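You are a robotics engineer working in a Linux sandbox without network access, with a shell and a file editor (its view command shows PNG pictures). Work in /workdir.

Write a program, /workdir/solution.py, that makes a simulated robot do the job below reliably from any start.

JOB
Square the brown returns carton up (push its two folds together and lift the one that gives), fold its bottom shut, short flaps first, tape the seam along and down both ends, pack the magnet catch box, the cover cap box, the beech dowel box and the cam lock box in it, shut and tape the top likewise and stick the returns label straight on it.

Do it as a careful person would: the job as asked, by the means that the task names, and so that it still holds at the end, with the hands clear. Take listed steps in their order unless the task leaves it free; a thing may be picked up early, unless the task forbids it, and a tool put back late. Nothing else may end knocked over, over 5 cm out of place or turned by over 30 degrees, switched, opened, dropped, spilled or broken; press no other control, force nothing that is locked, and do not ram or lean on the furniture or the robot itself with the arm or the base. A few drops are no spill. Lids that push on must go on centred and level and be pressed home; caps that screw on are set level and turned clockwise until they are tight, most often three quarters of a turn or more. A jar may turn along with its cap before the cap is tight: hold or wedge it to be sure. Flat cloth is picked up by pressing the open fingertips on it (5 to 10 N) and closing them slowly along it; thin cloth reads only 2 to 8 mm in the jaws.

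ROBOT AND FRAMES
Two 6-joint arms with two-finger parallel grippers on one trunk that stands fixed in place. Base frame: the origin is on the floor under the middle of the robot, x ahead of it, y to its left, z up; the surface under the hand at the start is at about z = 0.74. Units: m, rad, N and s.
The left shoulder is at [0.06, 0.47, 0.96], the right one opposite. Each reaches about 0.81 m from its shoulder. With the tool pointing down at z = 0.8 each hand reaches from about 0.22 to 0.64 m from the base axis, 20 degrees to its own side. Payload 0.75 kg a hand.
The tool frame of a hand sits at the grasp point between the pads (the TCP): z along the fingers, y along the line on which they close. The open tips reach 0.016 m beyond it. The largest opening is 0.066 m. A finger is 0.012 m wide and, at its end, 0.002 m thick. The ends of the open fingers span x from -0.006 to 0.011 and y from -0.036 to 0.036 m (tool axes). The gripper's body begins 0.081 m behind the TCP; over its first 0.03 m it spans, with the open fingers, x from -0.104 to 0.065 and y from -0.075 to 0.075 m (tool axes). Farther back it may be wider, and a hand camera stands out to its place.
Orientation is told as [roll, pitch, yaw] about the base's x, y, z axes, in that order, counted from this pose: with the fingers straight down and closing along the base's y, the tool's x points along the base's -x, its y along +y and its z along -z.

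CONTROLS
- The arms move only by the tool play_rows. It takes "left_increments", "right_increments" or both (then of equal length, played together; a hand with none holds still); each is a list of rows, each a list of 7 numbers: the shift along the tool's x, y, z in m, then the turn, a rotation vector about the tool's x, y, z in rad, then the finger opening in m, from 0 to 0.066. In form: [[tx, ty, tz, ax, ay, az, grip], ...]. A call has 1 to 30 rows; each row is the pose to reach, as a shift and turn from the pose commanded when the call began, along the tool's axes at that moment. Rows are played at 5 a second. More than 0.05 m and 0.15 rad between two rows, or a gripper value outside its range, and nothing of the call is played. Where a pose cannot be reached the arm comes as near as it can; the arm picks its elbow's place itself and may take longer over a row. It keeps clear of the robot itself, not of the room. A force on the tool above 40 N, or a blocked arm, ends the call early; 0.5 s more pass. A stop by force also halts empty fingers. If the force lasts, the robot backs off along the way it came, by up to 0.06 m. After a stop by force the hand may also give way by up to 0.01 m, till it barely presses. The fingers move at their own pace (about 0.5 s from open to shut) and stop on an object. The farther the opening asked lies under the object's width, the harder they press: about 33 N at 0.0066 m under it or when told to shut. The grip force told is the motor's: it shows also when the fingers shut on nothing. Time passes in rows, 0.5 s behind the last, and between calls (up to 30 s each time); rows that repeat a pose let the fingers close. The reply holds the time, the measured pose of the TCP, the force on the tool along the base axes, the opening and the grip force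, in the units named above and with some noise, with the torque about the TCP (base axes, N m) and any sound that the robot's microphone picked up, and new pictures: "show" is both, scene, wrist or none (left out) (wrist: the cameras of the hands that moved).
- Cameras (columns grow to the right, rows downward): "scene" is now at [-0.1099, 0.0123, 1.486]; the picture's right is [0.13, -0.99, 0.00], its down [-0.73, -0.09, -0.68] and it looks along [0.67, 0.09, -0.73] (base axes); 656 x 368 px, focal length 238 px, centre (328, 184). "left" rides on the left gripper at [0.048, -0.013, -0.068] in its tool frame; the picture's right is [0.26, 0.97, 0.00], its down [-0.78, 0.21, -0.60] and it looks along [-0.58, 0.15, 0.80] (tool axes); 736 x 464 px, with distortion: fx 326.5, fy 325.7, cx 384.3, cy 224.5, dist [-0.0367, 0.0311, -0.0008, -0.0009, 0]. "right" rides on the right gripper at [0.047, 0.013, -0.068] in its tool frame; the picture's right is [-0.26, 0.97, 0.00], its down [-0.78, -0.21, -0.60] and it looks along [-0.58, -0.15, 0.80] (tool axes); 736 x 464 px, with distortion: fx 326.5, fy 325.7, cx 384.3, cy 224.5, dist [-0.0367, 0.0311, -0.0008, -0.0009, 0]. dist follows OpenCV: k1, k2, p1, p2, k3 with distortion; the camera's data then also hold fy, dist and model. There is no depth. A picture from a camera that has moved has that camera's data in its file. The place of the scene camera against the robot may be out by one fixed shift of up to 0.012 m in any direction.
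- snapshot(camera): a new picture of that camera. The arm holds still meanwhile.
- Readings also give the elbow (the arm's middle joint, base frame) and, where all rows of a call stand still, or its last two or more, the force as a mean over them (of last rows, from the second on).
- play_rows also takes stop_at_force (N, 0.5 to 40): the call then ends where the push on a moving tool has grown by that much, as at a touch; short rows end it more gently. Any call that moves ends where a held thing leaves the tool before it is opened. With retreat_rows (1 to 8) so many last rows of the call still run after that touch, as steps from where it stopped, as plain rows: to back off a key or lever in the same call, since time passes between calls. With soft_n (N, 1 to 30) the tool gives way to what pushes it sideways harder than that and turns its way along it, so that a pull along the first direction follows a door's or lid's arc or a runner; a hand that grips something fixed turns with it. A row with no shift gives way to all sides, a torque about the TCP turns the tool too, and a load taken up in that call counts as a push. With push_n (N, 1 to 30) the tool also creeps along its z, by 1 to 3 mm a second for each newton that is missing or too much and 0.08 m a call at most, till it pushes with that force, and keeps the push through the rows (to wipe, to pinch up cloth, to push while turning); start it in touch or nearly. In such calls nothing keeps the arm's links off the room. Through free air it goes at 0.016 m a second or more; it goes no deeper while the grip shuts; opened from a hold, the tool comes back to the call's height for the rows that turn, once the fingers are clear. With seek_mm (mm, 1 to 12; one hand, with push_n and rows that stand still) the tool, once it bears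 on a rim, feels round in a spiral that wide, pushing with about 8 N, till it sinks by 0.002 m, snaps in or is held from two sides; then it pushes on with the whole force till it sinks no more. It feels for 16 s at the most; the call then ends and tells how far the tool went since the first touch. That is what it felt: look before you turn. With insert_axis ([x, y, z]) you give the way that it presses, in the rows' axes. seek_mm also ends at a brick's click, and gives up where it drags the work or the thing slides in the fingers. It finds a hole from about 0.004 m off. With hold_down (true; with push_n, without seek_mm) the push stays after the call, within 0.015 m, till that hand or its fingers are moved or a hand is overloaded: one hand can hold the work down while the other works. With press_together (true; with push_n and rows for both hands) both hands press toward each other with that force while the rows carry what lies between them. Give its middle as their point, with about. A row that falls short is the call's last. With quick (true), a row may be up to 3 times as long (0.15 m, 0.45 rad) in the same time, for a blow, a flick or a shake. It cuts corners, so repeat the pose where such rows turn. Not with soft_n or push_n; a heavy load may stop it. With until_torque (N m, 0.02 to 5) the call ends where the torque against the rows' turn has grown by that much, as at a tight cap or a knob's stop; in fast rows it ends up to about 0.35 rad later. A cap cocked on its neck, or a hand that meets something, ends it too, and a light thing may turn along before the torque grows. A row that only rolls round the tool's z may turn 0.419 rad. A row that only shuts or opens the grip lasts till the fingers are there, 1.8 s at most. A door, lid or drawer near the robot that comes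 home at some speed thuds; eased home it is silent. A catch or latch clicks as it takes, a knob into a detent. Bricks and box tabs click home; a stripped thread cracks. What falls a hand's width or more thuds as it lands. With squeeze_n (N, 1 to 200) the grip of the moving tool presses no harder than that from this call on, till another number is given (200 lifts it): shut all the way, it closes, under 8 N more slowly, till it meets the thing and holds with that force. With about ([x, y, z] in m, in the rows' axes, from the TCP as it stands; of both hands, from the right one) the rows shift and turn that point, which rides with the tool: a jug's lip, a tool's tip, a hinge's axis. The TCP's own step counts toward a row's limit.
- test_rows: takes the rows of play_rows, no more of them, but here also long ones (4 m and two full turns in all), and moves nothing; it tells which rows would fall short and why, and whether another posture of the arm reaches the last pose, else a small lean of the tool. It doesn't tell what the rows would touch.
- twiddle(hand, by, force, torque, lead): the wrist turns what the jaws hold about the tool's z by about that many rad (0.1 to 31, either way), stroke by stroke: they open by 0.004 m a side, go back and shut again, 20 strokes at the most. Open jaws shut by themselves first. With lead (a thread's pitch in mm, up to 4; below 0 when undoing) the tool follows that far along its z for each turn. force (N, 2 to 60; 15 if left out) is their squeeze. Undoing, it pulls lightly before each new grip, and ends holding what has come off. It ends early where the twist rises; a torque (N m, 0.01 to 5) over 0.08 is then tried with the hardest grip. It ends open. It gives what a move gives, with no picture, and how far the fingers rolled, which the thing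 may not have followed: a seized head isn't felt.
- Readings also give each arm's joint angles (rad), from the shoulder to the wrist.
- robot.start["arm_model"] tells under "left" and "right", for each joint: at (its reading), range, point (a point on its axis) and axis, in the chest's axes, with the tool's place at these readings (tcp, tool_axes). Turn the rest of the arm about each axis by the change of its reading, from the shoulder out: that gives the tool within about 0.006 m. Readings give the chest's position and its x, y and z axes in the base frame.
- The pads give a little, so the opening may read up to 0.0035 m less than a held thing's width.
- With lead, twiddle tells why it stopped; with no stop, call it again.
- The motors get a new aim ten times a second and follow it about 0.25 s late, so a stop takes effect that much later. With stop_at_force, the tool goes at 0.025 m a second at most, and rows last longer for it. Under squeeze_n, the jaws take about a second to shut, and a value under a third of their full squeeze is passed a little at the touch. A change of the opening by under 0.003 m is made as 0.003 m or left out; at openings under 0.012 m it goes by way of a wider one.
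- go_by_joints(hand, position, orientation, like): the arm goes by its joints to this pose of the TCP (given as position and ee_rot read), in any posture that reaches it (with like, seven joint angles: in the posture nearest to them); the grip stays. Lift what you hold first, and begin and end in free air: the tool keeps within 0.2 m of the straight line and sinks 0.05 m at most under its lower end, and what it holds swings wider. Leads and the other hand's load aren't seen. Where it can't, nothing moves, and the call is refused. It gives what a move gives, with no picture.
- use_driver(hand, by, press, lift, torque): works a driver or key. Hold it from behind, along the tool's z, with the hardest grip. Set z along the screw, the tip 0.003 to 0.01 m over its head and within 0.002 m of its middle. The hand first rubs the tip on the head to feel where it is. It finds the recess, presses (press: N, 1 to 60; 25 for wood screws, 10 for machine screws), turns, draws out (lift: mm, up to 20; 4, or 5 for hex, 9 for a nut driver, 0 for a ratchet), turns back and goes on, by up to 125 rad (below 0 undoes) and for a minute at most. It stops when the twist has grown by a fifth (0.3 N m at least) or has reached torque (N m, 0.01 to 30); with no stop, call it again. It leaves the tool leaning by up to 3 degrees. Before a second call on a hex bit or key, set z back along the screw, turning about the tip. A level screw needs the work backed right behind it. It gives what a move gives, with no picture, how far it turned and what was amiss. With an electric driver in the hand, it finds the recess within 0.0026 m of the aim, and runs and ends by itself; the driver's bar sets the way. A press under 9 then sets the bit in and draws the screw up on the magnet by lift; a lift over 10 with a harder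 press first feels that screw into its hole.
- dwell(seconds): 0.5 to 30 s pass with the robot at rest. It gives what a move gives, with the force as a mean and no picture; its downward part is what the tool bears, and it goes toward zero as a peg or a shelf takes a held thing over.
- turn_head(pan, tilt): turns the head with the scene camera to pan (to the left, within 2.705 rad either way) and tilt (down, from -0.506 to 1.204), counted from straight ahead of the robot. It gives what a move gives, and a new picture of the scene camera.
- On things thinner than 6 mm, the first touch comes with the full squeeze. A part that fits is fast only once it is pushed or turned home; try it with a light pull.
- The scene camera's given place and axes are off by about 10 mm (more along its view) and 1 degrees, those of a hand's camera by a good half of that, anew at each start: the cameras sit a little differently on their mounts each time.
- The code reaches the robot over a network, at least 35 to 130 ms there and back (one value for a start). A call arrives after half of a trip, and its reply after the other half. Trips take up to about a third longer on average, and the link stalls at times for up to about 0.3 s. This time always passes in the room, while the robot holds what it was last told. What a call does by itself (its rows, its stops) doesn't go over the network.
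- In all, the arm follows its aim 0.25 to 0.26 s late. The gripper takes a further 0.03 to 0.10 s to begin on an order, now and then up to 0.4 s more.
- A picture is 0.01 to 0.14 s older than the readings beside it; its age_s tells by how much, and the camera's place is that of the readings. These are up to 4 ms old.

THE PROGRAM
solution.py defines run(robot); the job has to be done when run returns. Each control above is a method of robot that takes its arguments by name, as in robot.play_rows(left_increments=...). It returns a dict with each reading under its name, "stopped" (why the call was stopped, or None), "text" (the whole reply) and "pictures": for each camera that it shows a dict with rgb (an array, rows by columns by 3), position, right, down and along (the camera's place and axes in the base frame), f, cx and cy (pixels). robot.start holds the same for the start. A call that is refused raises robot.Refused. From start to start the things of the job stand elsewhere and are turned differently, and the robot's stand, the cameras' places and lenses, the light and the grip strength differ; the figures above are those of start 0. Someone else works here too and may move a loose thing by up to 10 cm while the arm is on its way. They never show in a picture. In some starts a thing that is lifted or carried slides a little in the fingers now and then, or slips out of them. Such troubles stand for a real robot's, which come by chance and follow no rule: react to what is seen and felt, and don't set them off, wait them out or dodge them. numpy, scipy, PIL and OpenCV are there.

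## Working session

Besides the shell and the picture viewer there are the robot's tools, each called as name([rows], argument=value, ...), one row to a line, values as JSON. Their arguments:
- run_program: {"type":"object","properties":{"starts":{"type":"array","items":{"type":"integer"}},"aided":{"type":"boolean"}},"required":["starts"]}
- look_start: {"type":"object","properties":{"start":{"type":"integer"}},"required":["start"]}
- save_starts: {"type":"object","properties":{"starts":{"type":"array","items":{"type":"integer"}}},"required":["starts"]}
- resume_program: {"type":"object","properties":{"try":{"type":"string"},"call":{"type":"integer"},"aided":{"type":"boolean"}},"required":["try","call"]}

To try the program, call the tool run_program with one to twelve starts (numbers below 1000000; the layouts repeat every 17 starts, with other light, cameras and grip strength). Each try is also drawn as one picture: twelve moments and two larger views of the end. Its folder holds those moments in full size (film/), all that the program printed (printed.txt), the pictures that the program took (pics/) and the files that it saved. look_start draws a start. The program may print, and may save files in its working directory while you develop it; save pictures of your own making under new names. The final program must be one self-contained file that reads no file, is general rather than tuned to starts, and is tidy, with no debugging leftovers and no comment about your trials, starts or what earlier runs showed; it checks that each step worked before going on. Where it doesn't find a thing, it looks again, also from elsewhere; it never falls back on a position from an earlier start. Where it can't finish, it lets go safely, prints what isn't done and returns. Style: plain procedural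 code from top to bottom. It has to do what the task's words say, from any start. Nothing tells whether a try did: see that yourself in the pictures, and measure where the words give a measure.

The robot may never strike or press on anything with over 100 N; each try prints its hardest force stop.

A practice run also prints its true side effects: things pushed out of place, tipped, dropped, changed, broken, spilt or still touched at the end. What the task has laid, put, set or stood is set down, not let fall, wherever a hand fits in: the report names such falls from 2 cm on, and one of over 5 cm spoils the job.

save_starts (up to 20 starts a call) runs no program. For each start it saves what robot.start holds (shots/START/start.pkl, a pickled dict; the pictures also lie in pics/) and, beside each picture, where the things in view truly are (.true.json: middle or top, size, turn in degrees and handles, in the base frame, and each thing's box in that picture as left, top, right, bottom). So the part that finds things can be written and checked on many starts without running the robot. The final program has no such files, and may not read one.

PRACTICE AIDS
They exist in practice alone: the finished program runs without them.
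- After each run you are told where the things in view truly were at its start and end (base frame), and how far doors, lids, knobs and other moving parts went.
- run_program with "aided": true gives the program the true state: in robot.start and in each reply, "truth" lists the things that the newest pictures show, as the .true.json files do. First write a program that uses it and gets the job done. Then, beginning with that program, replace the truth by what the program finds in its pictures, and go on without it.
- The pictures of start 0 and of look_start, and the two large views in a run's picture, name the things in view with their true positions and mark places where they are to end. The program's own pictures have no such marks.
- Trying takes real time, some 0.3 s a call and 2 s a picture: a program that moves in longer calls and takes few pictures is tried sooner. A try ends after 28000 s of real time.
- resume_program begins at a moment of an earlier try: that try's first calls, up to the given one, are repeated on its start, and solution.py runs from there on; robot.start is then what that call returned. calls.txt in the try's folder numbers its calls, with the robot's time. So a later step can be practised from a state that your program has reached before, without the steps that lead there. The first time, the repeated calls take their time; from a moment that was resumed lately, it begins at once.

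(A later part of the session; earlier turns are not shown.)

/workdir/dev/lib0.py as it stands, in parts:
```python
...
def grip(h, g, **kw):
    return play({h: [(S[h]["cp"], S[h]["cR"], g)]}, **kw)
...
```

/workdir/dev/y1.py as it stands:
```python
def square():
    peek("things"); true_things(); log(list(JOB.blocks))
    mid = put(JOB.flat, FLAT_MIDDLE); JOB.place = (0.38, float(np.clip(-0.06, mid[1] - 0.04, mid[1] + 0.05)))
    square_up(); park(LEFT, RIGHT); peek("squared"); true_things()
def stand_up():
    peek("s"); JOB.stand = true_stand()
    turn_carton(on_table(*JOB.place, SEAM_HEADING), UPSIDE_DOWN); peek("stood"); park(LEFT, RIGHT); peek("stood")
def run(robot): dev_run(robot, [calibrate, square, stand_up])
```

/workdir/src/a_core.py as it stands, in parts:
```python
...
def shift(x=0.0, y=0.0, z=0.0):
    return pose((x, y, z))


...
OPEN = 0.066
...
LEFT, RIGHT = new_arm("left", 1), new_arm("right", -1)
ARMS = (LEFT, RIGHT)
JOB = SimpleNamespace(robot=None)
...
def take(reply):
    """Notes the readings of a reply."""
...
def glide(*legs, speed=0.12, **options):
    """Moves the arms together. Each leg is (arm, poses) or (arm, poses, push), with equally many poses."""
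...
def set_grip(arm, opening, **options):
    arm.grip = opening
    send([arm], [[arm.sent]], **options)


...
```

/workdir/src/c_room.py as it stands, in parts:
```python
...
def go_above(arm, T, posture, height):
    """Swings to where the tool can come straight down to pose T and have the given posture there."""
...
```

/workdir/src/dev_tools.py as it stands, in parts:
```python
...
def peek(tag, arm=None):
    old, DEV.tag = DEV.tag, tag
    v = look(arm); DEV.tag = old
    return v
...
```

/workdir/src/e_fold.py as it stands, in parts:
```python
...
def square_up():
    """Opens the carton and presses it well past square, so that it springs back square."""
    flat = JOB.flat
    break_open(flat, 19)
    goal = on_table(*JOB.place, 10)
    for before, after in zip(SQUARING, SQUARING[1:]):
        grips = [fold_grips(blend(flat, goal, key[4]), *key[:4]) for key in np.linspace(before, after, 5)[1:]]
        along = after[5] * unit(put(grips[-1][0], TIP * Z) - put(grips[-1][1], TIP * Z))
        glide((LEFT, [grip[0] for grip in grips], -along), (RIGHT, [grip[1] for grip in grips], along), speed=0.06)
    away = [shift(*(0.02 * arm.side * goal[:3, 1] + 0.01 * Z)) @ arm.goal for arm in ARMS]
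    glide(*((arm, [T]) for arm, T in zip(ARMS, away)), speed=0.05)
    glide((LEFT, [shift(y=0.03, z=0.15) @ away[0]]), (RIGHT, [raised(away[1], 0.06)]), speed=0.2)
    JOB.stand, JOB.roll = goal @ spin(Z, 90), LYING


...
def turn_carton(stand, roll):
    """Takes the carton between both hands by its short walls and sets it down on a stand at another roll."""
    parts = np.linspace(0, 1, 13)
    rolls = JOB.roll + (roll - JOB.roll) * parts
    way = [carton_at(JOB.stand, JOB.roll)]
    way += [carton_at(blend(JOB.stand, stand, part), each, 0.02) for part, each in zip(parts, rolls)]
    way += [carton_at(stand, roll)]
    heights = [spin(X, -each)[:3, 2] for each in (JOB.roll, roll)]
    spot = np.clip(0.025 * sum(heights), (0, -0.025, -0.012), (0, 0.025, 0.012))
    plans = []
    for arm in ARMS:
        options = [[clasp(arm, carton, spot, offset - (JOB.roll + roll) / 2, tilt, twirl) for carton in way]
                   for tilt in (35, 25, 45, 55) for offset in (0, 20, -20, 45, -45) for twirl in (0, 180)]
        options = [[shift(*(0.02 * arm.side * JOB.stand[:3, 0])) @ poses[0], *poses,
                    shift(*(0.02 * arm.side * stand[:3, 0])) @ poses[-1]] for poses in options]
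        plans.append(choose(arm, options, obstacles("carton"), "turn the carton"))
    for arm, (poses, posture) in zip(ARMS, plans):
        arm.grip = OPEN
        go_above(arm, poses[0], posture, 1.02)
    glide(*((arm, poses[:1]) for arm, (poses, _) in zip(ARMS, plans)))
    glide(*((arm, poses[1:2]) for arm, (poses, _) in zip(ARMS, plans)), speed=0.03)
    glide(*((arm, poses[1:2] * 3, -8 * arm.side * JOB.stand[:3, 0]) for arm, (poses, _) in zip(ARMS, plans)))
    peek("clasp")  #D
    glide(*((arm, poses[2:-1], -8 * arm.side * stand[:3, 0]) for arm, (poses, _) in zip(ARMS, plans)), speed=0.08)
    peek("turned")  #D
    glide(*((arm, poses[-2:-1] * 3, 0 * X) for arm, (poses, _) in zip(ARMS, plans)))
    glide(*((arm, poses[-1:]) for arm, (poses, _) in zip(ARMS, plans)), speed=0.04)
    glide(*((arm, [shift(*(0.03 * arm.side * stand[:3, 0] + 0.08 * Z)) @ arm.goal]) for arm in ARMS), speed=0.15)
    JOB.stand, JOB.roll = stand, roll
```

```bash
cd /workdir && cat src/b_see.py; cat dev/build.py dev/lib.py dev/lg
```

```text
# ---------------------------------------------------------------- pictures

def camera_pose(picture):
    left, _, right = np.linalg.svd(np.column_stack([picture["right"], picture["down"], picture["along"]]))
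    return pose(picture["position"], left @ right)


def view_of(picture, camera):
    lens = np.array([[picture["f"], 0, picture["cx"]], [0, picture.get("fy", picture["f"]), picture["cy"]], [0, 0, 1.0]])
    return SimpleNamespace(rgb=np.asarray(picture["rgb"], np.float32), camera=camera, lens=lens,
                           distortion=np.array(picture.get("dist", np.zeros(5)), float))


def eye_in_tool(arm, error=None):
    return arm.mount @ nudge((arm.error if error is None else error)[9:])


def look(arm=None):
    """A new picture of the arm's hand camera, or of the scene camera."""
    name = arm.name if arm else "scene"
    picture = JOB.robot.snapshot(camera=name)["pictures"][name]
    if arm is None:
        view = view_of(picture, camera_pose(picture) @ JOB.head_error)
    else:
        read = postures_as_read(arm, camera_pose(picture) @ inverse(arm.mount))
        view = view_of(picture, tool_at(arm, read) @ eye_in_tool(arm))
        view.q = read
    keep(view, name)  #D
    return view


def postures_as_read(arm, T):
    """The readings at which the motors tell pose T."""
    return posture_near(arm, pose(arm.error[6:9]) @ T, arm.q - arm.error[:6]) + arm.error[:6]


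def project(view, points, camera=None):
    seen = put(inverse(view.camera if camera is None else camera), points)
    x, y = (seen[..., k] / np.maximum(seen[..., 2], 0.01) for k in (0, 1))
    k1, k2, p1, p2 = view.distortion[:4]
    r = np.minimum(x * x + y * y, 4.0)
    bulge = 1 + k1 * r + k2 * r * r
    flat = np.stack([x * bulge + 2 * p1 * x * y + p2 * (r + 2 * x * x), y * bulge + p1 * (r + 2 * y * y) + 2 * p2 * x * y], -1)
    return flat * np.diag(view.lens)[:2] + view.lens[:2, 2]


def sample(image, pixels):
    """The image's values at the pixels, not a number outside it."""
    return map_coordinates(image, [pixels[..., 1], pixels[..., 0]], order=1, cval=np.nan)


def from_above(view, image, centre, half, height, step):
    """The image as seen from above on a level plane: rows run along x and columns along y. Also gives the places."""
    along = [centre[k] + np.arange(-half[k], half[k] + step / 2, step) for k in (0, 1)]
    places = np.stack([*np.meshgrid(*along, indexing="ij"), np.full((len(along[0]), len(along[1])), height)], -1)
    return sample(image, project(view, places)).astype(np.float32), places


def aiming(arm, eye, target, heading):
    """The tool's pose at which its camera looks from the eye at the target, with the picture's top toward a heading."""
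    along = unit(np.subtract(target, eye))
    right = unit(np.cross(along, spin(Z, heading)[:3, 0]))
    return pose(eye, np.column_stack([right, np.cross(along, right), along])) @ inverse(eye_in_tool(arm))


def warmth(view):
    """Red less blue: high on card, negative on the blue table, near zero on the grey robot."""
    smooth = cv2.GaussianBlur(view.rgb, (0, 0), 0.7)
    return smooth[..., 0] - smooth[..., 2]


def hue(view):
    """The same as a ratio, which shade does not change: about 1 on card and 0 on the table."""
    smooth = cv2.GaussianBlur(view.rgb, (0, 0), 0.7)
    ratio = np.log((smooth[..., 0] + 12) / (smooth[..., 2] + 12))
    blue = ratio[(ratio < -0.12) & (smooth[..., 2] > 50)]
    return (ratio - (np.median(blue) if blue.size > 500 else -0.35)) / 0.95


def outline(segments, spacing):
    """Points along the segments, and a point a little farther on for each."""
    points, ahead = [], []
    for start, end in np.asarray(segments, float):
        run = np.linspace(start, end, max(2, int(np.linalg.norm(end - start) / spacing)))
        points.append(run)
        ahead.append(run + 0.001 * unit(end - start))
    return np.concatenate(points), np.concatenate(ahead)


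def normals_at(pixels, pixels_ahead):
    """Outward normals of an outline that runs anticlockwise as the camera sees it."""
    tangent = pixels_ahead - pixels
    tangent /= np.linalg.norm(tangent, axis=1, keepdims=True) + 1e-9
    return np.column_stack([-tangent[:, 1], tangent[:, 0]])


# ---------------------------------------------------------------- the flat carton, and calibration on it

# The flat carton's frame lies under the middle of its lower long wall, with x along the folds and y to the left.
FLAT_MIDDLE = vec(0.0, -0.075, 0.012)
FLAT_EDGES = [((-0.1265, -0.050, 0.014), (-0.1265, -0.250, 0.014)), ((0.1265, -0.250, 0.014), (0.1265, -0.050, 0.014)),
              ((-0.1253, 0.100, 0.0077), (-0.1253, -0.040, 0.0126)), ((0.1253, -0.040, 0.0126), (0.1253, 0.100, 0.0077)),
              ((0.120, 0.1025, 0.0076), (0.055, 0.1025, 0.0076)), ((-0.055, 0.1025, 0.0076), (-0.120, 0.1025, 0.0076)),
              ((-0.120, -0.2524, 0.013), (-0.055, -0.2524, 0.013)), ((0.055, -0.2524, 0.013), (0.120, -0.2524, 0.013))]


def spot_flat_carton(view):
    """The flat carton's pose to a few millimetres, or None."""
    step = 0.004
    tone, places = from_above(view, hue(view), (0.44, -0.08), (0.34, 0.46), TABLE + 0.01, step)
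    vote = np.nan_to_num((tone > 0.7) * 1.0 - (tone < 0.25)).astype(np.float32)
    grid = np.stack(np.meshgrid(*[np.arange(-60, 61) * step] * 2, indexing="ij"), -1)
    best = (0.0, None)
    for yaw in range(-60, 61, 2):
        beyond = np.max(np.abs(grid @ spin(Z, yaw)[:2, :2]) - (0.126, 0.178), axis=-1)
        inner, rim = (beyond < 0) & (beyond > -0.03), (beyond > 0) & (beyond < 0.012)
        kernel = 0.3 * (beyond < 0) / np.sum(beyond < 0) + 0.3 * inner / inner.sum() - 0.4 * rim / rim.sum()
        score = cv2.filter2D(vote, -1, kernel.astype(np.float32), borderType=cv2.BORDER_CONSTANT)
        if score.max() > best[0]:
            x, y, _ = places[np.unravel_index(score.argmax(), score.shape)]
            best = (score.max(), on_table(x, y, yaw) @ shift(y=-FLAT_MIDDLE[1]))
    log("flat score", round(float(best[0]), 2))  #D
    return best[1] if best[0] > 0.6 else None


def card_edges(view, pixels, normals, reach, gap):
    """For each pixel the nearest way along its normal to where lit card ends and, within the gap, the table begins."""
    ways = np.arange(-reach - 3, reach + gap, 0.5)
    rays = pixels[:, None] + normals[:, None] * ways[:, None]
    warm, tone = sample(view.warmth, rays), sample(view.hue, rays)
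    inside, count = 6, len(ways) - 6 - int(2 * gap)
    level = 0.45 * warm[:, :count]
    here, beyond = warm[:, inside:inside + count], warm[:, inside + 1:inside + 1 + count]
    table = np.lib.stride_tricks.sliding_window_view(tone < 0.25, int(2 * gap), axis=1).any(-1)[:, inside:inside + count]
    crossing = (here > level) & (beyond <= level) & (tone[:, :count] > 0.7) & (level > 12) & table
    with np.errstate(divide="ignore", invalid="ignore"):
        found = np.where(crossing, ways[inside:inside + count] + 0.5 * (here - level) / (here - beyond), np.inf)
    return found[np.arange(len(found)), np.abs(found).argmin(axis=1)]


def sight_flat_carton(view, flat, reach):
    """Fits the flat carton's outline. Gives the camera's pose in the carton's frame and its weights, or None."""
    view.warmth, view.hue = warmth(view), hue(view)
    points, ahead = outline(FLAT_EDGES, 0.005)
    camera = inverse(flat) @ view.camera
    gap = max(4.0, 0.012 * view.lens[0, 0] / np.linalg.norm(camera[:3, 3] - FLAT_MIDDLE))
    for search in (reach, reach, reach / 2, reach / 4, 5, 3, 3):
        pixels = project(view, points, camera)
        normals = normals_at(pixels, project(view, ahead, camera))
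        ways = card_edges(view, pixels, normals, search, gap)
        good = np.isfinite(ways)
        if good.sum() < 50:
            return None

        def misfit(twist):
            moved = project(view, points[good], camera @ nudge(twist)) - pixels[good]
            return np.sum(moved * normals[good], axis=1) - ways[good]

        change, weights = solve(misfit, np.repeat((0.03, 0.15), 3), search / 7)
        left_over = np.median(np.abs(misfit(change)))
        camera = camera @ nudge(change)
    log("   sight", good.sum(), left_over.round(2))  #D
    if left_over > 0.5:
        return None
    spread = np.linalg.inv(weights) * 0.6 ** 2 + np.diag(np.repeat((0.0004, 0.0008), 3) ** 2)
    return camera, np.linalg.cholesky(np.linalg.inv(spread)).T


# Ahead, to the arm's own side, above the table, and the heading of the picture's top.
CALIBRATION_EYES = [(-0.10, 0.16, 0.30, 150), (0.04, 0.22, 0.27, 90), (0.10, 0.10, 0.30, 30), (-0.02, 0.04, 0.36, -20),
                    (-0.14, 0.00, 0.27, -100), (-0.08, 0.14, 0.36, -150), (-0.16, 0.02, 0.28, 170),
                    (0.00, 0.10, 0.28, 110), (-0.06, 0.26, 0.26, -60), (-0.12, 0.20, 0.33, 40)]
ERROR_SIZES = np.r_[np.radians([0.6, 0.3, 0.3, 1.5, 2.0, 1.5]), [0.003] * 3, [0.006] * 3, np.radians([0.5] * 3)]


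def fit_errors(sights, head_sight, head, flat):
    """Sets both arms' errors and the scene camera's from the sights. Gives the carton's pose and each sight's misfit."""
    def unpack(x):
        return {"left": x[:15], "right": x[15:30]}, nudge(x[30:36]), flat @ shift(x[36], x[37]) @ nudge((0, 0, 0, 0, 0, x[38]))

    def misfits(x):
        errors, head_error, carton = unpack(x)
        cameras = [tool_at(arm, q, errors[arm.name]) @ eye_in_tool(arm, errors[arm.name]) for arm, q, _ in sights]
        seen = [sight for _, _, sight in sights] + [head_sight]
        return np.array([weights @ twist_of(inverse(carton @ found) @ camera)
                         for camera, (found, weights) in zip(cameras + [head @ head_error], seen)])

    sizes = np.r_[ERROR_SIZES, ERROR_SIZES, [0.01] * 3, [0.015] * 3, 0.1, 0.1, 0.5]
    x = solve(lambda x: misfits(x).ravel(), sizes, 15.0, rounds=3)[0]
    errors, JOB.head_error, carton = unpack(x)
    for arm in ARMS:
        arm.error = errors[arm.name]
        arm.pose, arm.goal = tool_at(arm, arm.q), tool_at(arm, arm.aim)
    return carton, np.linalg.norm(misfits(x), axis=1)[:-1]


def find_flat_carton():
    """Looks with the scene camera. Gives the view, the carton's pose and the sight of it."""
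    for _ in range(3):
        view = look()
        flat = spot_flat_carton(view)
        sight = None if flat is None else sight_flat_carton(view, flat, 8)
        if sight:
            return view, flat, sight
        JOB.robot.dwell(seconds=1.0)
    raise Trouble("the flat carton is not to be seen")


def calibrate():
    """Finds the arms' and cameras' errors from views of the flat carton, and with them the carton's pose."""
    for _ in range(3):
        JOB.head_error = np.eye(4)
        before, flat, head_sight = find_flat_carton()
        middle, sights = put(flat, FLAT_MIDDLE), []
        for arm in ARMS:
            for ahead, aside, up, heading in CALIBRATION_EYES:
                eye = middle + vec(ahead, aside * arm.side, up)
                for _ in range(4):
                    room, posture = best_posture(arm, [aiming(arm, eye, middle, heading * arm.side)])
                    if room > 0.15:
                        swing(arm, tool_at(arm, posture), posture)
                        view = look(arm)
                        sight = sight_flat_carton(view, flat, 44)
                        sights += [(arm, view.q, sight)] if sight else []
                        break
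                    eye[:2] += 0.05 * unit(arm.shoulder[:2] - eye[:2])
            park(arm)
        after = sight_flat_carton(look(), flat, 8)
        if not after or np.linalg.norm(put(inverse(after[0]), FLAT_MIDDLE) - put(inverse(head_sight[0]), FLAT_MIDDLE)) > 0.006:
            continue
        carton, misfit = fit_errors(sights, head_sight, before.camera, flat)
        log("misfit", misfit.round(1))  #D
        sights = [sight for sight, size in zip(sights, misfit) if size < 8]
        if all(sum(sight[0] is arm for sight in sights) >= 5 for arm in ARMS):
            JOB.flat = fit_errors(sights, head_sight, before.camera, flat)[0] if len(sights) < len(misfit) else carton
            return
    raise Trouble("the cameras could not be calibrated on the flat carton")


def begin(robot):
    JOB.robot, JOB.head_error = robot, np.eye(4)
    take(robot.start)
    for arm in ARMS:
        rest_where_it_is(arm)
        arm.mount = inverse(arm.pose) @ camera_pose(robot.start["pictures"][arm.name])
    take(robot.turn_head(pan=0.0, tilt=0.95))
    park(LEFT, RIGHT)

"""build.py exp.py [-r ck.pkl] [-f first] [-l last]: dev build;  build.py --final: the clean program"""
import argparse,glob,pickle,base64,zlib,re
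a=argparse.ArgumentParser();a.add_argument('exp',nargs='?');a.add_argument('-r');a.add_argument('-f');a.add_argument('-l');a.add_argument('--final',action='store_true');a.add_argument('-o',default='/workdir/solution.py')
a=a.parse_args()
parts=[f for f in sorted(glob.glob('/workdir/src/?_*.py'))]
s=''.join(open(f).read() for f in parts)
if a.final:
    s=''.join(l for l in s.splitlines(True) if not l.rstrip().endswith('#D'))
    s=re.sub(r'\n{4,}','\n\n\n',s).rstrip()+'\n'
else:
    ck=''
    if a.r:
        b=open(a.r,'rb').read();ck=base64.b64encode(zlib.compress(b)).decode();print('resume',a.r.split('/')[-2],'call',pickle.loads(b)['calls'])
    s+=open('/workdir/src/dev_tools.py').read()+'RESUME, FIRST, LAST = %r, %r, %r\n'%(ck,a.f,a.l)
    s+=open(a.exp).read() if a.exp else 'def run(robot): dev_run(robot, [s for s, _ in STEPS])\n'
compile(s,'solution.py','exec');open(a.o,'w').write(s)
"""exec this to get the program's functions offline"""
import glob,pickle,sys
exec(''.join(open(f).read() for f in sorted(glob.glob('/workdir/src/?_*.py')))+open('/workdir/src/dev_tools.py').read())
DEV.log=sys.stdout
def load(f,state=True):
    d=pickle.load(open(f,'rb'))
    if state:
        for a,x in zip(ARMS,d['arms']): vars(a).update(x)
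        vars(JOB).update(d['job']);DEV.truth=d.get('truth',[])
    if 'view' in d:
        v=SimpleNamespace(**d['view']);v.rgb=v.rgb.astype('float32');return v
#!/bin/bash
# lg run [from-step] [width]
sed -n "/^== ${2:-.}/,\$p" /workdir/runs/$1*/log.txt | cut -c1-${3:-150}
```

```bash
cd /workdir && cat dev/x7.py dev/x6.py dev/mont.py; ls runs/032_start3 runs/032_start3/film; cat runs/032_start3/log.txt | cut -c1-170 | tail -90
```

```text
def gun_true():
    t = true("red tape gun")
    return pose(t["centre"]) @ spin(Z, t["yaw"]) @ shift(0.0343 + 0.1074, 0.008 - 0.0624)
def take_gun():
    peek("gun"); G = gun_true()
    JOB.hold = fingers((-0.075 - 0.1074, 0.0369, -0.008), 0, 10)
    T = G @ JOB.hold
    set_grip(RIGHT, 0.05); swing(RIGHT, T @ shift(z=-0.06)); move(RIGHT, T, speed=0.06)
    set_grip(RIGHT, 0.0)
    JOB.hold = inverse(G) @ RIGHT.pose; JOB.hold[1, 3] = 0.0369
    RIGHT.load = (0.24, put(inverse(JOB.hold), (-0.1, 0.05, 0)))
    move(RIGHT, shift(z=0.25) @ T, speed=0.1); peek("up", RIGHT)
    swing(RIGHT, Q(0.43, 0.05, -25)); peek("ready"); log(true("red tape gun")); peek("ready", RIGHT)
    spy(LEFT, (0.42, 0.09, 0.86), (0.40, -0.075, 0.78))
def gun_at(p, alpha):
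    return pose(p, np.column_stack([-Z, X, -Y])) @ spin(Z, -alpha) @ JOB.hold
def Q(x, z, alpha): return gun_at((x, -0.075, 0.753 + 0.012 + z), alpha)
def stroke(x0, x1, a, f, tag):
    move(RIGHT, Q(x0, 0.03, a)); move(RIGHT, Q(x0, 0.0, a), speed=0.04); move(RIGHT, *[Q(x0, 0.0, a)] * 4, push=-f * Z)
    take(JOB.robot.dwell(seconds=2)); move(RIGHT, Q(x1, 0, a), speed=0.015)
    move(RIGHT, Q(x1, 0.0, a), Q(x1, 0.03, a), push=0 * Z, speed=0.04); peek(tag, LEFT)
def run_gun():
    stroke(0.39, 0.44, -30, 12, "back")
    stroke(0.44, 0.39, -30, 20, "hard")
    stroke(0.44, 0.39, 5, 10, "a5")
    stroke(0.44, 0.39, -55, 6, "a-55")
    stroke(0.46, 0.41, -75, 5, "a-75")
    peek("end")
def run(robot): dev_run(robot, [calibrate, take_gun, run_gun])
def now():
    w = true("left wall") or true("right wall")
    return w["now"] if w else 180 - true("back wall")["now"]
def cor(p, heading, lean): return fingers(p, heading, lean) @ shift(0.006, 0, 0)
def low(a, lean): return cor((0, a, 0.012 * math.sin(math.radians(lean))), -90, lean)
def rfold(aL, phi): f = math.radians(phi); return vec(0, aL - 0.21 - 0.15 * math.cos(f), 0.004 + 0.15 * math.sin(f))
def opened():
    F = JOB.flat; d = F[:3, 1]
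    lp = lambda a, z=0: F @ shift(z=z) @ low(a, 25)
    rp = lambda a, z=0: F @ cor((-0.015, a, 0.006 + z), 90, 30)
    RIGHT.grip = 0.015
    swing(LEFT, lp(0.12, 0.08)); swing(RIGHT, rp(-0.27, 0.08))
    glide((LEFT, [lp(0.113, 0.03), lp(0.111, 0)]), (RIGHT, [rp(-0.265, 0.03), rp(-0.261, 0)]), speed=0.06)
    glide((LEFT, [lp(0.105)], -3 * Z), (RIGHT, [rp(-0.255)], -3 * Z), speed=0.02)
    glide((LEFT, [lp(0.105)] * 4, -4 * Z - 10 * d), (RIGHT, [rp(-0.255)] * 4, -3 * Z + 10 * d))
    glide((LEFT, [lp(0.105)] * 3), (RIGHT, [rp(-0.255, 0.011)] * 3, 10 * d), speed=0.03)
    glide((LEFT, [LEFT.goal] * 3, -5 * Z - 19 * d), (RIGHT, [RIGHT.goal] * 3, 19 * d))
    glide((LEFT, [LEFT.goal]), (RIGHT, [rp(-0.250, 0.045)]), speed=0.02); peek("f")
    if now() < 14: raise Trouble("shut")

def folds(phi, tilt, aP):
    t, u = math.radians(tilt), math.radians(phi - tilt); P = vec(0, aP, 0.007)
    return P + 0.21 * vec(0, math.cos(t), math.sin(t)), P + 0.15 * vec(0, -math.cos(u), math.sin(u))
def arc(k0, k1, n=4):
    F = JOB.flat; L, R = [], []
    for phi, tilt, aP, ll, rl, f in np.linspace(k0, k1, n + 1)[1:]:
        l, r = folds(phi, tilt, aP); L.append(F @ cor(l + vec(0, 0, 0.001 + 0.012 * math.sin(math.radians(ll)) * max(0, 1 - tilt / 3) - 0.004 * max(0, 1 - tilt / 3)), -90, ll)); R.append(F @ cor(r - 0.015 * X, 90, rl))
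    d = F[:3, :3] @ unit(l - r)
    glide((LEFT, L, -f * d), (RIGHT, R, f * d), speed=0.05)
def path(*K):
    for k0, k1 in zip(K, K[1:]): arc(k0, k1); peek("phi%d" % k1[0])
SQ = (85, 1, -0.22, 42, 30, 4)
def upright():
    path((18, 0, -0.107, 25, 30, 19), (35, 0.5, -0.115, 25, 30, 11), (60, 1, -0.17, 30, 30, 6), SQ)
def press(top):
    path(SQ, (105, 15, -0.22, 50, 35, 3), (top, top - 95, -0.22, 60, 40, 3), (105, 12, -0.22, 50, 35, 1.5), (90, 0, -0.22, 44, 30, 0.5), (top - 58, 0, -0.22, 40, 30, 0))
    peek("free")
def over():
    press(125); arc((67, 0, -0.22, 40, 30, 0), SQ); press(135);  arc((77, 0, -0.22, 40, 30, 0), SQ); press(140)
    d = JOB.flat[:3, 1]
    glide((LEFT, [shift(*(0.03 * d + 0.02 * Z)) @ LEFT.goal]), (RIGHT, [shift(*(-0.03 * d + 0.02 * Z)) @ RIGHT.goal])); peek("off")
def run(robot): dev_run(robot, [calibrate, opened, upright, over])
import sys,pickle,numpy as np,cv2
from PIL import Image
def load(f):
    if f.endswith('.pkl'): return pickle.load(open(f,'rb'))['pic']['rgb']
    return np.array(Image.open(f).convert('RGB'))
def mont(files,cols=2,scale=1.0,out='dev/v.png',flip=False,crop=None):
    ims=[]
    for f in files:
        im=load(f).copy()
        if crop and im.shape[1]==656: im=im[crop[1]:crop[3],crop[0]:crop[2]]
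        if flip and im.shape[1]==736: im=im[::-1,::-1].copy()
        im=cv2.resize(im,None,fx=scale,fy=scale,interpolation=cv2.INTER_AREA if scale<1 else cv2.INTER_CUBIC)
        cv2.putText(im,f.split('/')[-1][:-4],(4,16),0,0.5,(255,255,0),1,cv2.LINE_AA)
        ims.append(im)
    H=max(i.shape[0] for i in ims);W=max(i.shape[1] for i in ims)
    ims=[np.pad(i,((0,H-i.shape[0]),(0,W-i.shape[1]),(0,0))) for i in ims]
    while len(ims)%cols: ims.append(np.zeros_like(ims[0]))
    Image.fromarray(np.vstack([np.hstack(ims[i:i+cols]) for i in range(0,len(ims),cols)])).save(out)
if __name__=='__main__':
    import argparse
    a=argparse.ArgumentParser();a.add_argument('files',nargs='+');a.add_argument('-c',type=int,default=2);a.add_argument('-s',type=float,default=1.0);a.add_argument('-o',default='dev/v.png');a.add_argument('-f',action='store_true');a.add_argument('-k',type=int,nargs=4)
    a=a.parse_args();mont(a.files,a.c,a.s,a.o,a.f,a.k)
runs/032_start3:
calls.txt
ck_square.pkl
ck_stand_up.pkl
film
film.png
log.txt
pics
printed.txt
rows.pkl
solution.py
v001s_things.pkl
v002s_squared.pkl
v003s_s.pkl
v004s_clasp.pkl
v005s_turned.pkl

runs/032_start3/film:
00_58s.png
01_58s.png
02_64s.png
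03_72s.png
04_78s.png
05_84s.png
06_92s.png
07_92s.png
08_98s.png
09_102s.png
10_109s.png
11_111s.png
== square call 47 t=0 real 0
  v001s_things t=0 K[0.410 -0.070 0.746] x[0.00 1.00 0.00] z[1.00 -0.00 -0.00] phi=2.0 
['feeder', 'board', 'gun']
    49 l p[0.406 0.132 0.823] e[-0.6 -0.1 0.7] r[0.0 -0.1 0.1] f[-6 6 2] w66.0 q[0.6 0.5 1.8 0.6 0.7 -1.3]
    50 r p[0.396 -0.268 0.825] e[1.9 0.4 2.4] r[-0.0 -0.7 -0.1] f[-4 -2 3] w66.0 q[0.3 0.3 2.1 0.8 0.7 -1.9]
    51 l p[0.407 0.123 0.746] e[0.6 -0.7 3.8] r[-0.1 0.0 0.1] f[-6 4 3] w66.0 q[0.6 0.6 1.8 0.7 0.5 -1.5]
    51 r p[0.397 -0.258 0.747] e[3.6 1.4 3.9] r[0.1 -0.9 0.4] f[-7 -3 9] w15.0 q[0.3 0.5 2.1 1.0 0.6 -2.1]
    52 l p[0.407 0.122 0.745] e[1.0 4.6 2.3] r[0.4 0.2 -0.6] f[-10 14 14] w66.0 q[0.6 0.7 1.8 0.7 0.5 -1.5]
    52 r p[0.400 -0.256 0.746] e[6.4 -2.4 3.4] r[0.2 -1.0 -0.6] f[-4 -8 16] w15.4 q[0.3 0.5 2.1 1.0 0.6 -2.1]
    53 l p[0.406 0.115 0.745] e[0.2 -2.2 2.3] r[-0.0 0.1 -0.7] f[-3 12 8] w66.0 q[0.6 0.7 1.7 0.7 0.5 -1.5]
    53 r p[0.398 -0.248 0.747] e[4.8 4.8 3.7] r[0.2 -0.8 -0.1] f[-7 -10 11] w15.0 q[0.3 0.5 2.1 1.0 0.6 -2.1]
    54 l p[0.406 0.113 0.746] e[-0.4 -4.9 3.1] r[-0.3 -0.0 -0.6] f[-3 11 8] w66.0 q[0.7 0.7 1.7 0.7 0.5 -1.5]
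    54 r p[0.390 -0.250 0.754] e[-3.3 3.7 -0.5] r[-0.1 0.5 0.8] f[6 -6 -6] w15.0 q[0.3 0.5 2.1 1.0 0.6 -2.1]
    55 l p[0.406 0.113 0.745] e[-0.3 -4.5 2.9] r[-0.1 -0.0 -0.6] f[-3 19 9] w66.0 q[0.7 0.7 1.7 0.7 0.5 -1.4]
    55 r p[0.390 -0.249 0.755] e[-2.9 3.7 1.0] r[-0.1 0.5 0.7] f[5 -14 -7] w15.0 q[0.3 0.5 2.1 1.0 0.6 -2.1]
    56 l p[0.406 0.113 0.746] e[-0.4 -4.7 3.2] r[-0.2 -0.0 -0.7] f[-2 19 10] w66.0 q[0.7 0.7 1.7 0.7 0.5 -1.5]
    56 r p[0.394 -0.242 0.792] e[0.8 6.2 4.4] r[0.2 -0.3 0.7] f[-0 -14 -2] w14.8 q[0.3 0.4 2.1 0.9 0.7 -1.9]
    57 l p[0.405 0.111 0.754] e[0.5 -3.0 5.3] r[-0.2 -0.9 -0.7] f[9 2 -6] w66.0 q[0.7 0.6 1.8 0.7 0.5 -1.4]
    57 r p[0.394 -0.228 0.828] e[-0.3 2.0 -0.9] r[-0.3 -0.3 0.4] f[-0 -8 -3] w15.0 q[0.4 0.3 2.0 0.8 0.7 -1.8]
    58 l p[0.383 0.077 0.754] e[1.8 -2.3 4.2] r[-0.3 -0.8 -0.5] f[7 -1 -7] w66.0 q[0.7 0.6 1.8 0.9 0.4 -1.5]
    58 r p[0.395 -0.218 0.871] e[-0.7 -0.5 -1.6] r[-0.1 -0.2 0.2] f[0 -4 -2] w15.0 q[0.4 0.3 2.0 0.7 0.9 -1.7]
    59 l p[0.361 0.043 0.755] e[0.0 -4.6 6.2] r[-0.5 -0.9 -0.9] f[1 2 1] w66.0 q[0.8 0.6 1.9 1.8 0.4 -2.2]
    59 r p[0.388 -0.187 0.894] e[1.0 0.0 1.0] r[-0.0 -0.4 0.2] f[-5 -5 4] w15.2 q[0.5 0.2 1.9 0.6 0.9 -1.6]
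    60 l p[0.362 0.038 0.800] e[0.1 -2.4 0.8] r[-0.0 -0.4 -0.6] f[4 -4 -7] w66.0 q[0.8 0.6 2.0 1.9 0.5 -2.3]
    60 r p[0.384 -0.169 0.895] e[-0.7 2.0 1.9] r[0.1 -0.4 0.2] f[-0 -2 6] w15.2 q[0.5 0.3 1.9 0.8 0.9 -1.7]
    61 l p[0.368 -0.006 0.880] e[-2.8 0.4 -4.2] r[0.5 0.4 -0.6] f[-2 6 -6] w66.0 q[0.8 0.5 1.9 1.9 0.5 -2.2]
    61 r p[0.383 -0.159 0.895] e[1.1 -1.5 2.1] r[0.0 -0.5 -0.1] f[0 -5 7] w15.2 q[0.5 0.3 1.9 0.9 0.9 -1.8]
    62 l p[0.364 0.040 0.792] e[2.3 -3.0 4.0] r[-0.3 -0.8 0.1] f[1 0 1] w66.0 q[0.8 0.6 2.0 2.0 0.5 -2.4]
    62 r p[0.385 -0.162 0.896] e[2.2 0.7 2.5] r[0.1 -0.8 0.2] f[-3 -2 -3] w15.0 q[0.5 0.3 1.9 0.8 0.9 -1.7]
    63 l p[0.362 0.047 0.749] e[1.2 -0.5 3.7] r[-0.2 -0.5 -0.1] f[-6 10 7] w66.0 q[0.8 0.7 1.9 1.9 0.4 -2.4]
    63 r p[0.385 -0.171 0.896] e[0.5 -0.3 1.9] r[-0.0 -0.4 0.4] f[4 1 -3] w15.2 q[0.5 0.3 1.8 0.6 0.9 -1.6]
    64 l p[0.359 0.068 0.754] e[1.9 0.3 -0.3] r[0.0 0.2 0.2] f[5 -6 -6] w66.0 q[0.8 0.6 2.0 1.9 0.4 -2.4]
    64 r p[0.387 -0.193 0.902] e[-0.5 -2.0 -1.9] r[-0.1 -0.0 0.2] f[8 4 -3] w15.0 q[0.4 0.2 1.9 0.6 1.0 -1.6]
    65 l p[0.357 0.097 0.905] e[-0.2 -0.8 -0.2] r[0.3 -0.2 -0.0] f[-2 0 -5] w66.0 q[0.7 0.2 2.1 1.1 0.5 -1.6]
    65 r p[0.388 -0.193 0.963] e[0.3 -2.2 -1.2] r[-0.6 -0.1 -0.2] f[1 1 -5] w15.0 q[0.5 0.1 1.8 0.6 1.1 -1.5]
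    66 l p[0.270 0.420 1.059] e[-0.2 0.1 -1.2] r[0.0 0.5 -0.1] f[5 -2 4] w66.0 q[0.2 -0.7 2.2 0.1 1.3 -0.2]
    67 r p[0.270 -0.421 1.058] e[-0.0 -0.8 -1.7] r[-0.3 0.2 -0.1] f[4 2 2] w15.0 q[0.2 -0.7 2.2 0.1 1.3 -0.2]
  v002s_squared t=92 K[0.386 -0.077 0.817] x[-0.15 0.99 0.00] z[0.99 0.15 -0.00] phi=77.1 
== stand_up call 68 t=92 real 49
  v003s_s t=92 K[0.386 -0.077 0.817] x[-0.15 0.99 0.00] z[0.99 0.15 -0.00] phi=77.1 
   choose left turn the carton 0.92
   choose right turn the carton 0.56
    70 l p[0.352 0.052 1.012] e[-0.9 0.3 0.4] r[-0.1 0.2 -0.1] f[-4 5 1] w66.0 q[0.9 0.0 2.0 1.2 0.2 1.3]
    71 r p[0.391 -0.210 1.020] e[-0.9 0.7 -0.2] r[-0.2 -0.1 0.4] f[0 -0 3] w15.0 q[0.4 -0.0 2.6 2.5 1.0 -1.2]
    72 l p[0.353 0.052 0.847] e[-0.9 -0.2 2.0] r[-0.1 -0.2 -0.0] f[1 -2 3] w66.0 q[0.9 0.4 2.2 2.7 0.5 -0.2]
    72 r p[0.395 -0.210 0.847] e[2.2 0.8 3.2] r[0.1 -0.5 0.0] f[-2 0 5] w66.0 q[0.4 0.7 2.5 2.6 1.6 -1.6]
    73 l p[0.358 0.036 0.843] e[1.5 4.1 -1.5] r[0.5 0.5 0.8] f[-6 14 4] w66.0 q[0.9 0.4 2.1 2.7 0.4 -0.2]
    73 r p[0.397 -0.196 0.845] e[7.8 -4.4 0.6] r[0.3 0.4 -1.5] f[-2 -8 -1] w66.0 q[0.5 0.7 2.5 2.7 1.6 -1.6]
    74 l p[0.359 0.032 0.846] e[2.5 0.3 1.2] r[-0.4 0.5 0.8] f[-6 15 3] w66.0 q[0.9 0.4 2.1 2.7 0.4 -0.2]
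    74 r p[0.395 -0.191 0.845] e[5.1 0.5 1.3] r[0.4 0.2 -0.6] f[-2 -11 0] w66.0 q[0.5 0.7 2.5 2.7 1.6 -1.6]
  v004s_clasp t=102 K[0.426 -0.073 0.822] x[-0.10 0.99 -0.03] z[1.00 0.10 -0.00] phi=87.2 lb=7
    76 l p[0.327 0.036 0.888] e[7.7 -2.3 8.8] r[-0.9 -0.7 0.8] f[-4 6 4] w66.0 q[0.8 0.4 2.2 2.5 0.9 1.5]
    76 r p[0.468 -0.113 0.886] e[-9.5 9.1 5.5] r[0.3 0.0 1.5] f[3 -2 7] w66.0 q[0.4 1.0 0.8 0.8 1.7 1.2]
  v005s_turned t=109 K[0.416 -0.029 0.810] x[-0.15 0.99 0.00] z[0.99 0.15 -0.00] phi=62.4 bt=2 lb=2
    78 l p[0.323 0.034 0.885] e[4.2 -3.9 6.2] r[-0.8 -1.2 0.1] f[1 -2 1] w66.0 q[0.8 0.5 2.2 2.5 0.9 1.5]
    78 r p[0.474 -0.121 0.880] e[-3.6 2.0 -0.4] r[-0.4 -0.2 0.7] f[-3 -1 3] w66.0 q[0.4 1.0 0.8 0.7 1.7 1.2]
    79 l p[0.304 0.052 0.879] e[-0.3 -0.2 -0.1] r[-0.1 -0.3 -0.3] f[4 -4 -6] w66.0 q[0.8 0.4 2.3 2.5 1.0 1.4]
    79 r p[0.494 -0.138 0.880] e[1.8 -1.4 0.3] r[-0.4 -0.5 -0.1] f[-15 -6 0] w66.0 q[0.4 1.0 0.7 0.7 1.7 1.2]
Traceback (most recent call last):
  File "solution.py", line 867, in dev_run
    s()
    ~^^
  File "solution.py", line 900, in stand_up
    turn_carton(on_table(*JOB.place, SEAM_HEADING), UPSIDE_DOWN); peek("stood"); park(LEFT, RIGHT); peek("stood")
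    ~~~~~~~~~~~^^^^^^^^^^^^^^^^^^^^^^^^^^^^^^^^^^^^^^^^^^^^^^^^^
  File "solution.py", line 776, in turn_carton
    glide(*((arm, [shift(*(0.03 * arm.side * stand[:3, 0] + 0.08 * Z)) @ arm.goal]) for arm in ARMS), speed=0.15)
    ~~~~~^^^^^^^^^^^^^^^^^^^^^^^^^^^^^^^^^^^^^^^^^^^^^^^^^^^^^^^^^^^^^^^^^^^^^^^^^^^^^^^^^^^^^^^^^^^^^^^^^^^^^^^^
  File "solution.py", line 264, in glide
    send(arms, [commands_for(*each) for each in zip(arms, tracks, pushes)], **options)
                ~~~~~~~~~~~~^^^^^^^
  File "solution.py", line 221, in commands_for
    raise Trouble(f"the {arm.name} arm cannot reach {T[:3, 3].round(3)}")
<run_path>.Trouble: the right arm cannot reach [ 0.514 -0.159  0.945]
```

View /workdir/start0/pics/000_scene.png

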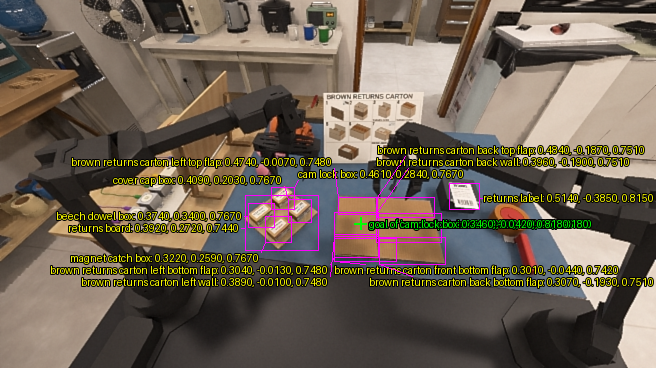

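```bash
cd /workdir && python3 dev/mont.py runs/032_start3/v002s_squared.pkl runs/032_start3/v004s_clasp.pkl runs/032_start3/v005s_turned.pkl -c 2 -s 2.2 -k 170 50 490 250; cat runs/032_start3/printed.txt | tail -5; grep -h "phi=" runs/023_start3/log.txt | cut -c1-140 | tail -32
```

```text
                ~~~~~~~~~~~~^^^^^^^
  File "solution.py", line 221, in commands_for
    raise Trouble(f"the {arm.name} arm cannot reach {T[:3, 3].round(3)}")
<run_path>.Trouble: the right arm cannot reach [ 0.514 -0.159  0.945]

  v001s_phi35 t=74 K[0.405 -0.067 0.788] x[0.02 1.00 0.02] z[1.00 -0.02 0.01] phi=34.8 
  v002s_phi60 t=76 K[0.411 -0.101 0.816] x[0.01 1.00 0.08] z[1.00 -0.02 0.01] phi=62.8 
  v003s_phi85 t=78 K[0.411 -0.118 0.827] x[0.02 1.00 0.08] z[1.00 -0.02 0.00] phi=88.0 
  v004s_phi105 t=80 K[0.409 -0.113 0.848] x[0.01 0.96 0.28] z[1.00 -0.01 0.00] phi=106.6 
  v005s_phi125 t=82 K[0.409 -0.118 0.872] x[0.01 0.86 0.52] z[1.00 -0.02 -0.00] phi=125.9 
  v006s_phi105 t=85 K[0.411 -0.108 0.842] x[0.02 0.97 0.23] z[1.00 -0.02 -0.00] phi=105.7 
  v007s_phi90 t=87 K[0.411 -0.110 0.821] x[0.02 1.00 0.03] z[1.00 -0.02 -0.00] phi=90.9 
  v008s_phi67 t=89 K[0.409 -0.140 0.812] x[0.01 1.00 0.00] z[1.00 -0.01 0.00] phi=66.3 
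  v009s_free t=89 K[0.409 -0.140 0.812] x[0.01 1.00 0.00] z[1.00 -0.01 0.00] phi=66.2 
  v010s_phi105 t=93 K[0.409 -0.115 0.818] x[0.01 1.00 -0.00] z[1.00 -0.01 0.00] phi=94.0 
  v011s_phi135 t=96 K[0.411 -0.144 0.854] x[0.01 0.92 0.39] z[1.00 -0.01 -0.00] phi=135.0 
  v012s_phi105 t=100 K[0.411 -0.140 0.814] x[0.01 1.00 0.00] z[1.00 -0.01 -0.00] phi=110.7 
  v013s_phi90 t=102 K[0.410 -0.144 0.815] x[0.01 1.00 0.00] z[1.00 -0.01 0.00] phi=107.2 
  v014s_phi77 t=103 K[0.410 -0.159 0.818] x[0.01 1.00 0.00] z[1.00 -0.01 0.00] phi=95.5 
  v015s_free t=103 K[0.410 -0.159 0.818] x[0.01 1.00 0.00] z[1.00 -0.01 0.00] phi=95.5 
  v016s_phi105 t=107 K[0.409 -0.143 0.815] x[0.01 1.00 0.00] z[1.00 -0.01 0.01] phi=108.5 
  v017s_phi140 t=110 K[0.413 -0.149 0.856] x[0.02 0.91 0.41] z[1.00 -0.02 -0.00] phi=135.0 
  v018s_phi105 t=113 K[0.410 -0.143 0.814] x[-0.00 1.00 0.00] z[1.00 0.00 -0.00] phi=109.6 
  v019s_phi90 t=115 K[0.410 -0.148 0.816] x[-0.00 1.00 -0.00] z[1.00 0.00 0.00] phi=105.9 
  v020s_phi82 t=116 K[0.410 -0.157 0.818] x[-0.00 1.00 -0.00] z[1.00 0.00 0.00] phi=99.0 rt=2
  v021s_free t=116 K[0.410 -0.157 0.818] x[-0.00 1.00 -0.00] z[1.00 0.00 0.00] phi=99.0 rt=2
  v022s_off t=117 K[0.409 -0.168 0.818] x[-0.01 1.00 0.00] z[1.00 0.01 -0.00] phi=89.8 rt=2
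```

View /workdir/dev/v.png

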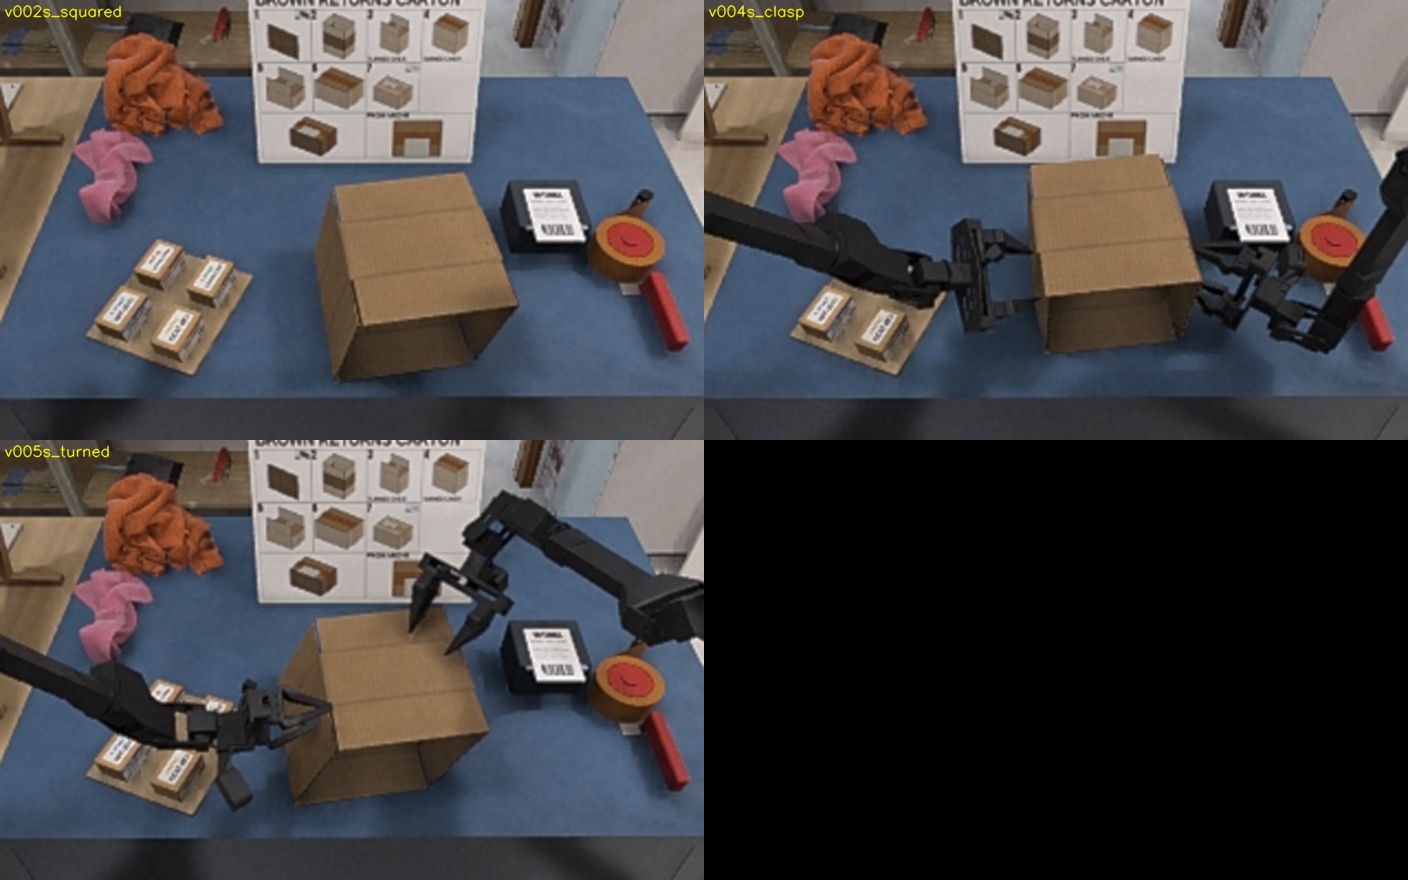

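```bash
cd /workdir && python3 - <<'E'
import re
s=open('src/e_fold.py').read()
s=s.replace("""        glide((LEFT, [grip[0] for grip in grips], -along), (RIGHT, [grip[1] for grip in grips], along), speed=0.06)
""","""        glide((LEFT, [grip[0] for grip in grips], -along), (RIGHT, [grip[1] for grip in grips], along), speed=0.06)
        if after[0] > 130:
            peek("over")  #D
            take(JOB.robot.dwell(seconds=5))
        if after[0] > 89: peek("phi%d" % after[0])  #D
""")
s=s.replace("""        options = [[shift(*(0.02 * arm.side * JOB.stand[:3, 0])) @ poses[0], *poses,
                    shift(*(0.02 * arm.side * stand[:3, 0])) @ poses[-1]] for poses in options]""","""        options = [[shift(*(0.035 * arm.side * JOB.stand[:3, 0])) @ poses[0], *poses,
                    shift(*(0.025 * arm.side * stand[:3, 0])) @ poses[-1]] for poses in options]""")
s=s.replace("""        arm.grip = OPEN
        go_above(arm, poses[0], posture, 1.02)
""","""        set_grip(arm, OPEN)
        go_above(arm, poses[0], posture, 1.02)
""")
s=s.replace("""    glide(*((arm, poses[1:2]) for arm, (poses, _) in zip(ARMS, plans)), speed=0.03)
""","""    peek("beside")  #D
    glide(*((arm, poses[1:2]) for arm, (poses, _) in zip(ARMS, plans)), speed=0.03)
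""")
s=s.replace("""    glide(*((arm, [shift(*(0.03 * arm.side * stand[:3, 0] + 0.08 * Z)) @ arm.goal]) for arm in ARMS), speed=0.15)
""","")
open('src/e_fold.py','w').write(s)
s=open('dev/y1.py').read()
s=s.replace("SEAM_HEADING","110")
open('dev/y1.py','w').write(s)
E
python3 dev/build.py dev/y1.py -r runs/011_start3/ck_sq.pkl -f square
```

```text
resume 011_start3 call 47
```

resume_program(try="011_start3", call=47, aided=true)

```text
start 3: the program ran to its end; ended at 125 s after 45 calls; force stops 0; side effects: none; picture: runs/033_start3/film.png
truly, at the start (base frame, m): brown returns carton middle [0.41, 0.005, 0.742], turned -90.0 degrees; magnet catch box middle [0.447, 0.315, 0.767], turned 159.0 degrees; brown returns carton inside top [0.365, 0.005, 0.818], turned -90.0 degrees; cover cap box middle [0.35, 0.353, 0.767], turned 159.0 degrees; beech dowel box middle [0.412, 0.225, 0.767], turned 159.0 degrees; cam lock box middle [0.315, 0.263, 0.767], turned 159.0 degrees; returns label middle [0.514, -0.335, 0.815], turned -90.0 degrees; returns board middle [0.381, 0.289, 0.744], turned 159.0 degrees; brown returns carton back bottom flap middle [0.321, -0.145, 0.751], turned to 0.0 degrees (shut 90.0, open 0.0); brown returns carton front bottom flap middle [0.321, 0.005, 0.742], turned to 0.0 degrees (shut 90.0, open 0.0); brown returns carton back wall middle [0.41, -0.145, 0.751], turned to 178.0 degrees (shut 90.0, open 0.0); brown returns carton left bottom flap middle [0.325, 0.035, 0.748], turned to 0.0 degrees (shut 90.0, open 0.0); brown returns carton left wall middle [0.41, 0.035, 0.748], turned to 2.0 degrees (shut 90.0, open 0.0); brown returns carton back top flap middle [0.499, -0.145, 0.751], turned to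 0.0 degrees (shut 90.0, open 0.0); brown returns carton front top flap middle [0.499, 0.005, 0.742], turned to 0.0 degrees (shut 90.0, open 0.0); brown returns carton left top flap middle [0.495, 0.035, 0.748], turned to 0.0 degrees (shut 90.0, open 0.0)
truly, at the end (base frame, m): brown returns carton middle [0.356, -0.015, 0.742], turned -81.0 degrees; magnet catch box middle [0.447, 0.315, 0.767], turned 159.0 degrees; cover cap box middle [0.35, 0.353, 0.767], turned 159.0 degrees; beech dowel box middle [0.412, 0.225, 0.767], turned 159.0 degrees; cam lock box middle [0.315, 0.263, 0.767], turned 159.0 degrees; returns label middle [0.514, -0.335, 0.815], turned -90.0 degrees; red tape gun middle [0.439, -0.47, 0.769], turned 0.0 degrees; returns board middle [0.381, 0.289, 0.744], turned 159.0 degrees; brown returns carton right bottom flap middle [0.296, -0.172, 0.807], turned to 0.1 degrees (shut 90.0, open 0.0); brown returns carton back bottom flap middle [0.281, -0.105, 0.875], turned to 0.0 degrees (shut 90.0, open 0.0); brown returns carton right wall middle [0.38, -0.158, 0.807], turned to 59.3 degrees (shut 90.0, open 0.0); brown returns carton back wall middle [0.369, -0.091, 0.875], turned to 120.7 degrees (shut 90.0, open 0.0); label feeder middle [0.54, -0.335, 0.777], turned -90.0 degrees; brown returns carton right top flap middle [0.464, -0.144, 0.807], turned to -0.0 degrees (shut 90.0, open 0.0); brown returns carton back top flap middle [0.456, -0.076, 0.873], turned to 1.6 degrees (shut 90.0, open 0.0)
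truly, parts that move: brown returns carton back bottom flap turns from 90 (shut) to 0 (open) degrees: 0 at the start, 0 to 0 on the way, 0 at the end; brown returns carton front bottom flap turns from 90 (shut) to 0 (open) degrees: 0 at the start, 0 to 1.1 on the way, 1.1 at the end; brown returns carton back wall turns from 90 (shut) to 0 (open) degrees: 178 at the start, 45 to 178 on the way, 120.7 at the end; brown returns carton left bottom flap turns from 90 (shut) to 0 (open) degrees: 0 at the start, 0 to 0 on the way, -0 at the end; brown returns carton left wall turns from 90 (shut) to 0 (open) degrees: 2 at the start, 2 to 135 on the way, 49.4 at the end; brown returns carton back top flap turns from 90 (shut) to 0 (open) degrees: 0 at the start, 0 to 3 on the way, 1.6 at the end; brown returns carton front top flap turns from 90 (shut) to 0 (open) degrees: 0 at the start, 0 to 1.1 on the way, 1.1 at the end; brown returns carton left top flap turns from 90 (shut) to 0 (open) degrees: 0 at the start, 0 to 0 on the way, 0 at the end
```

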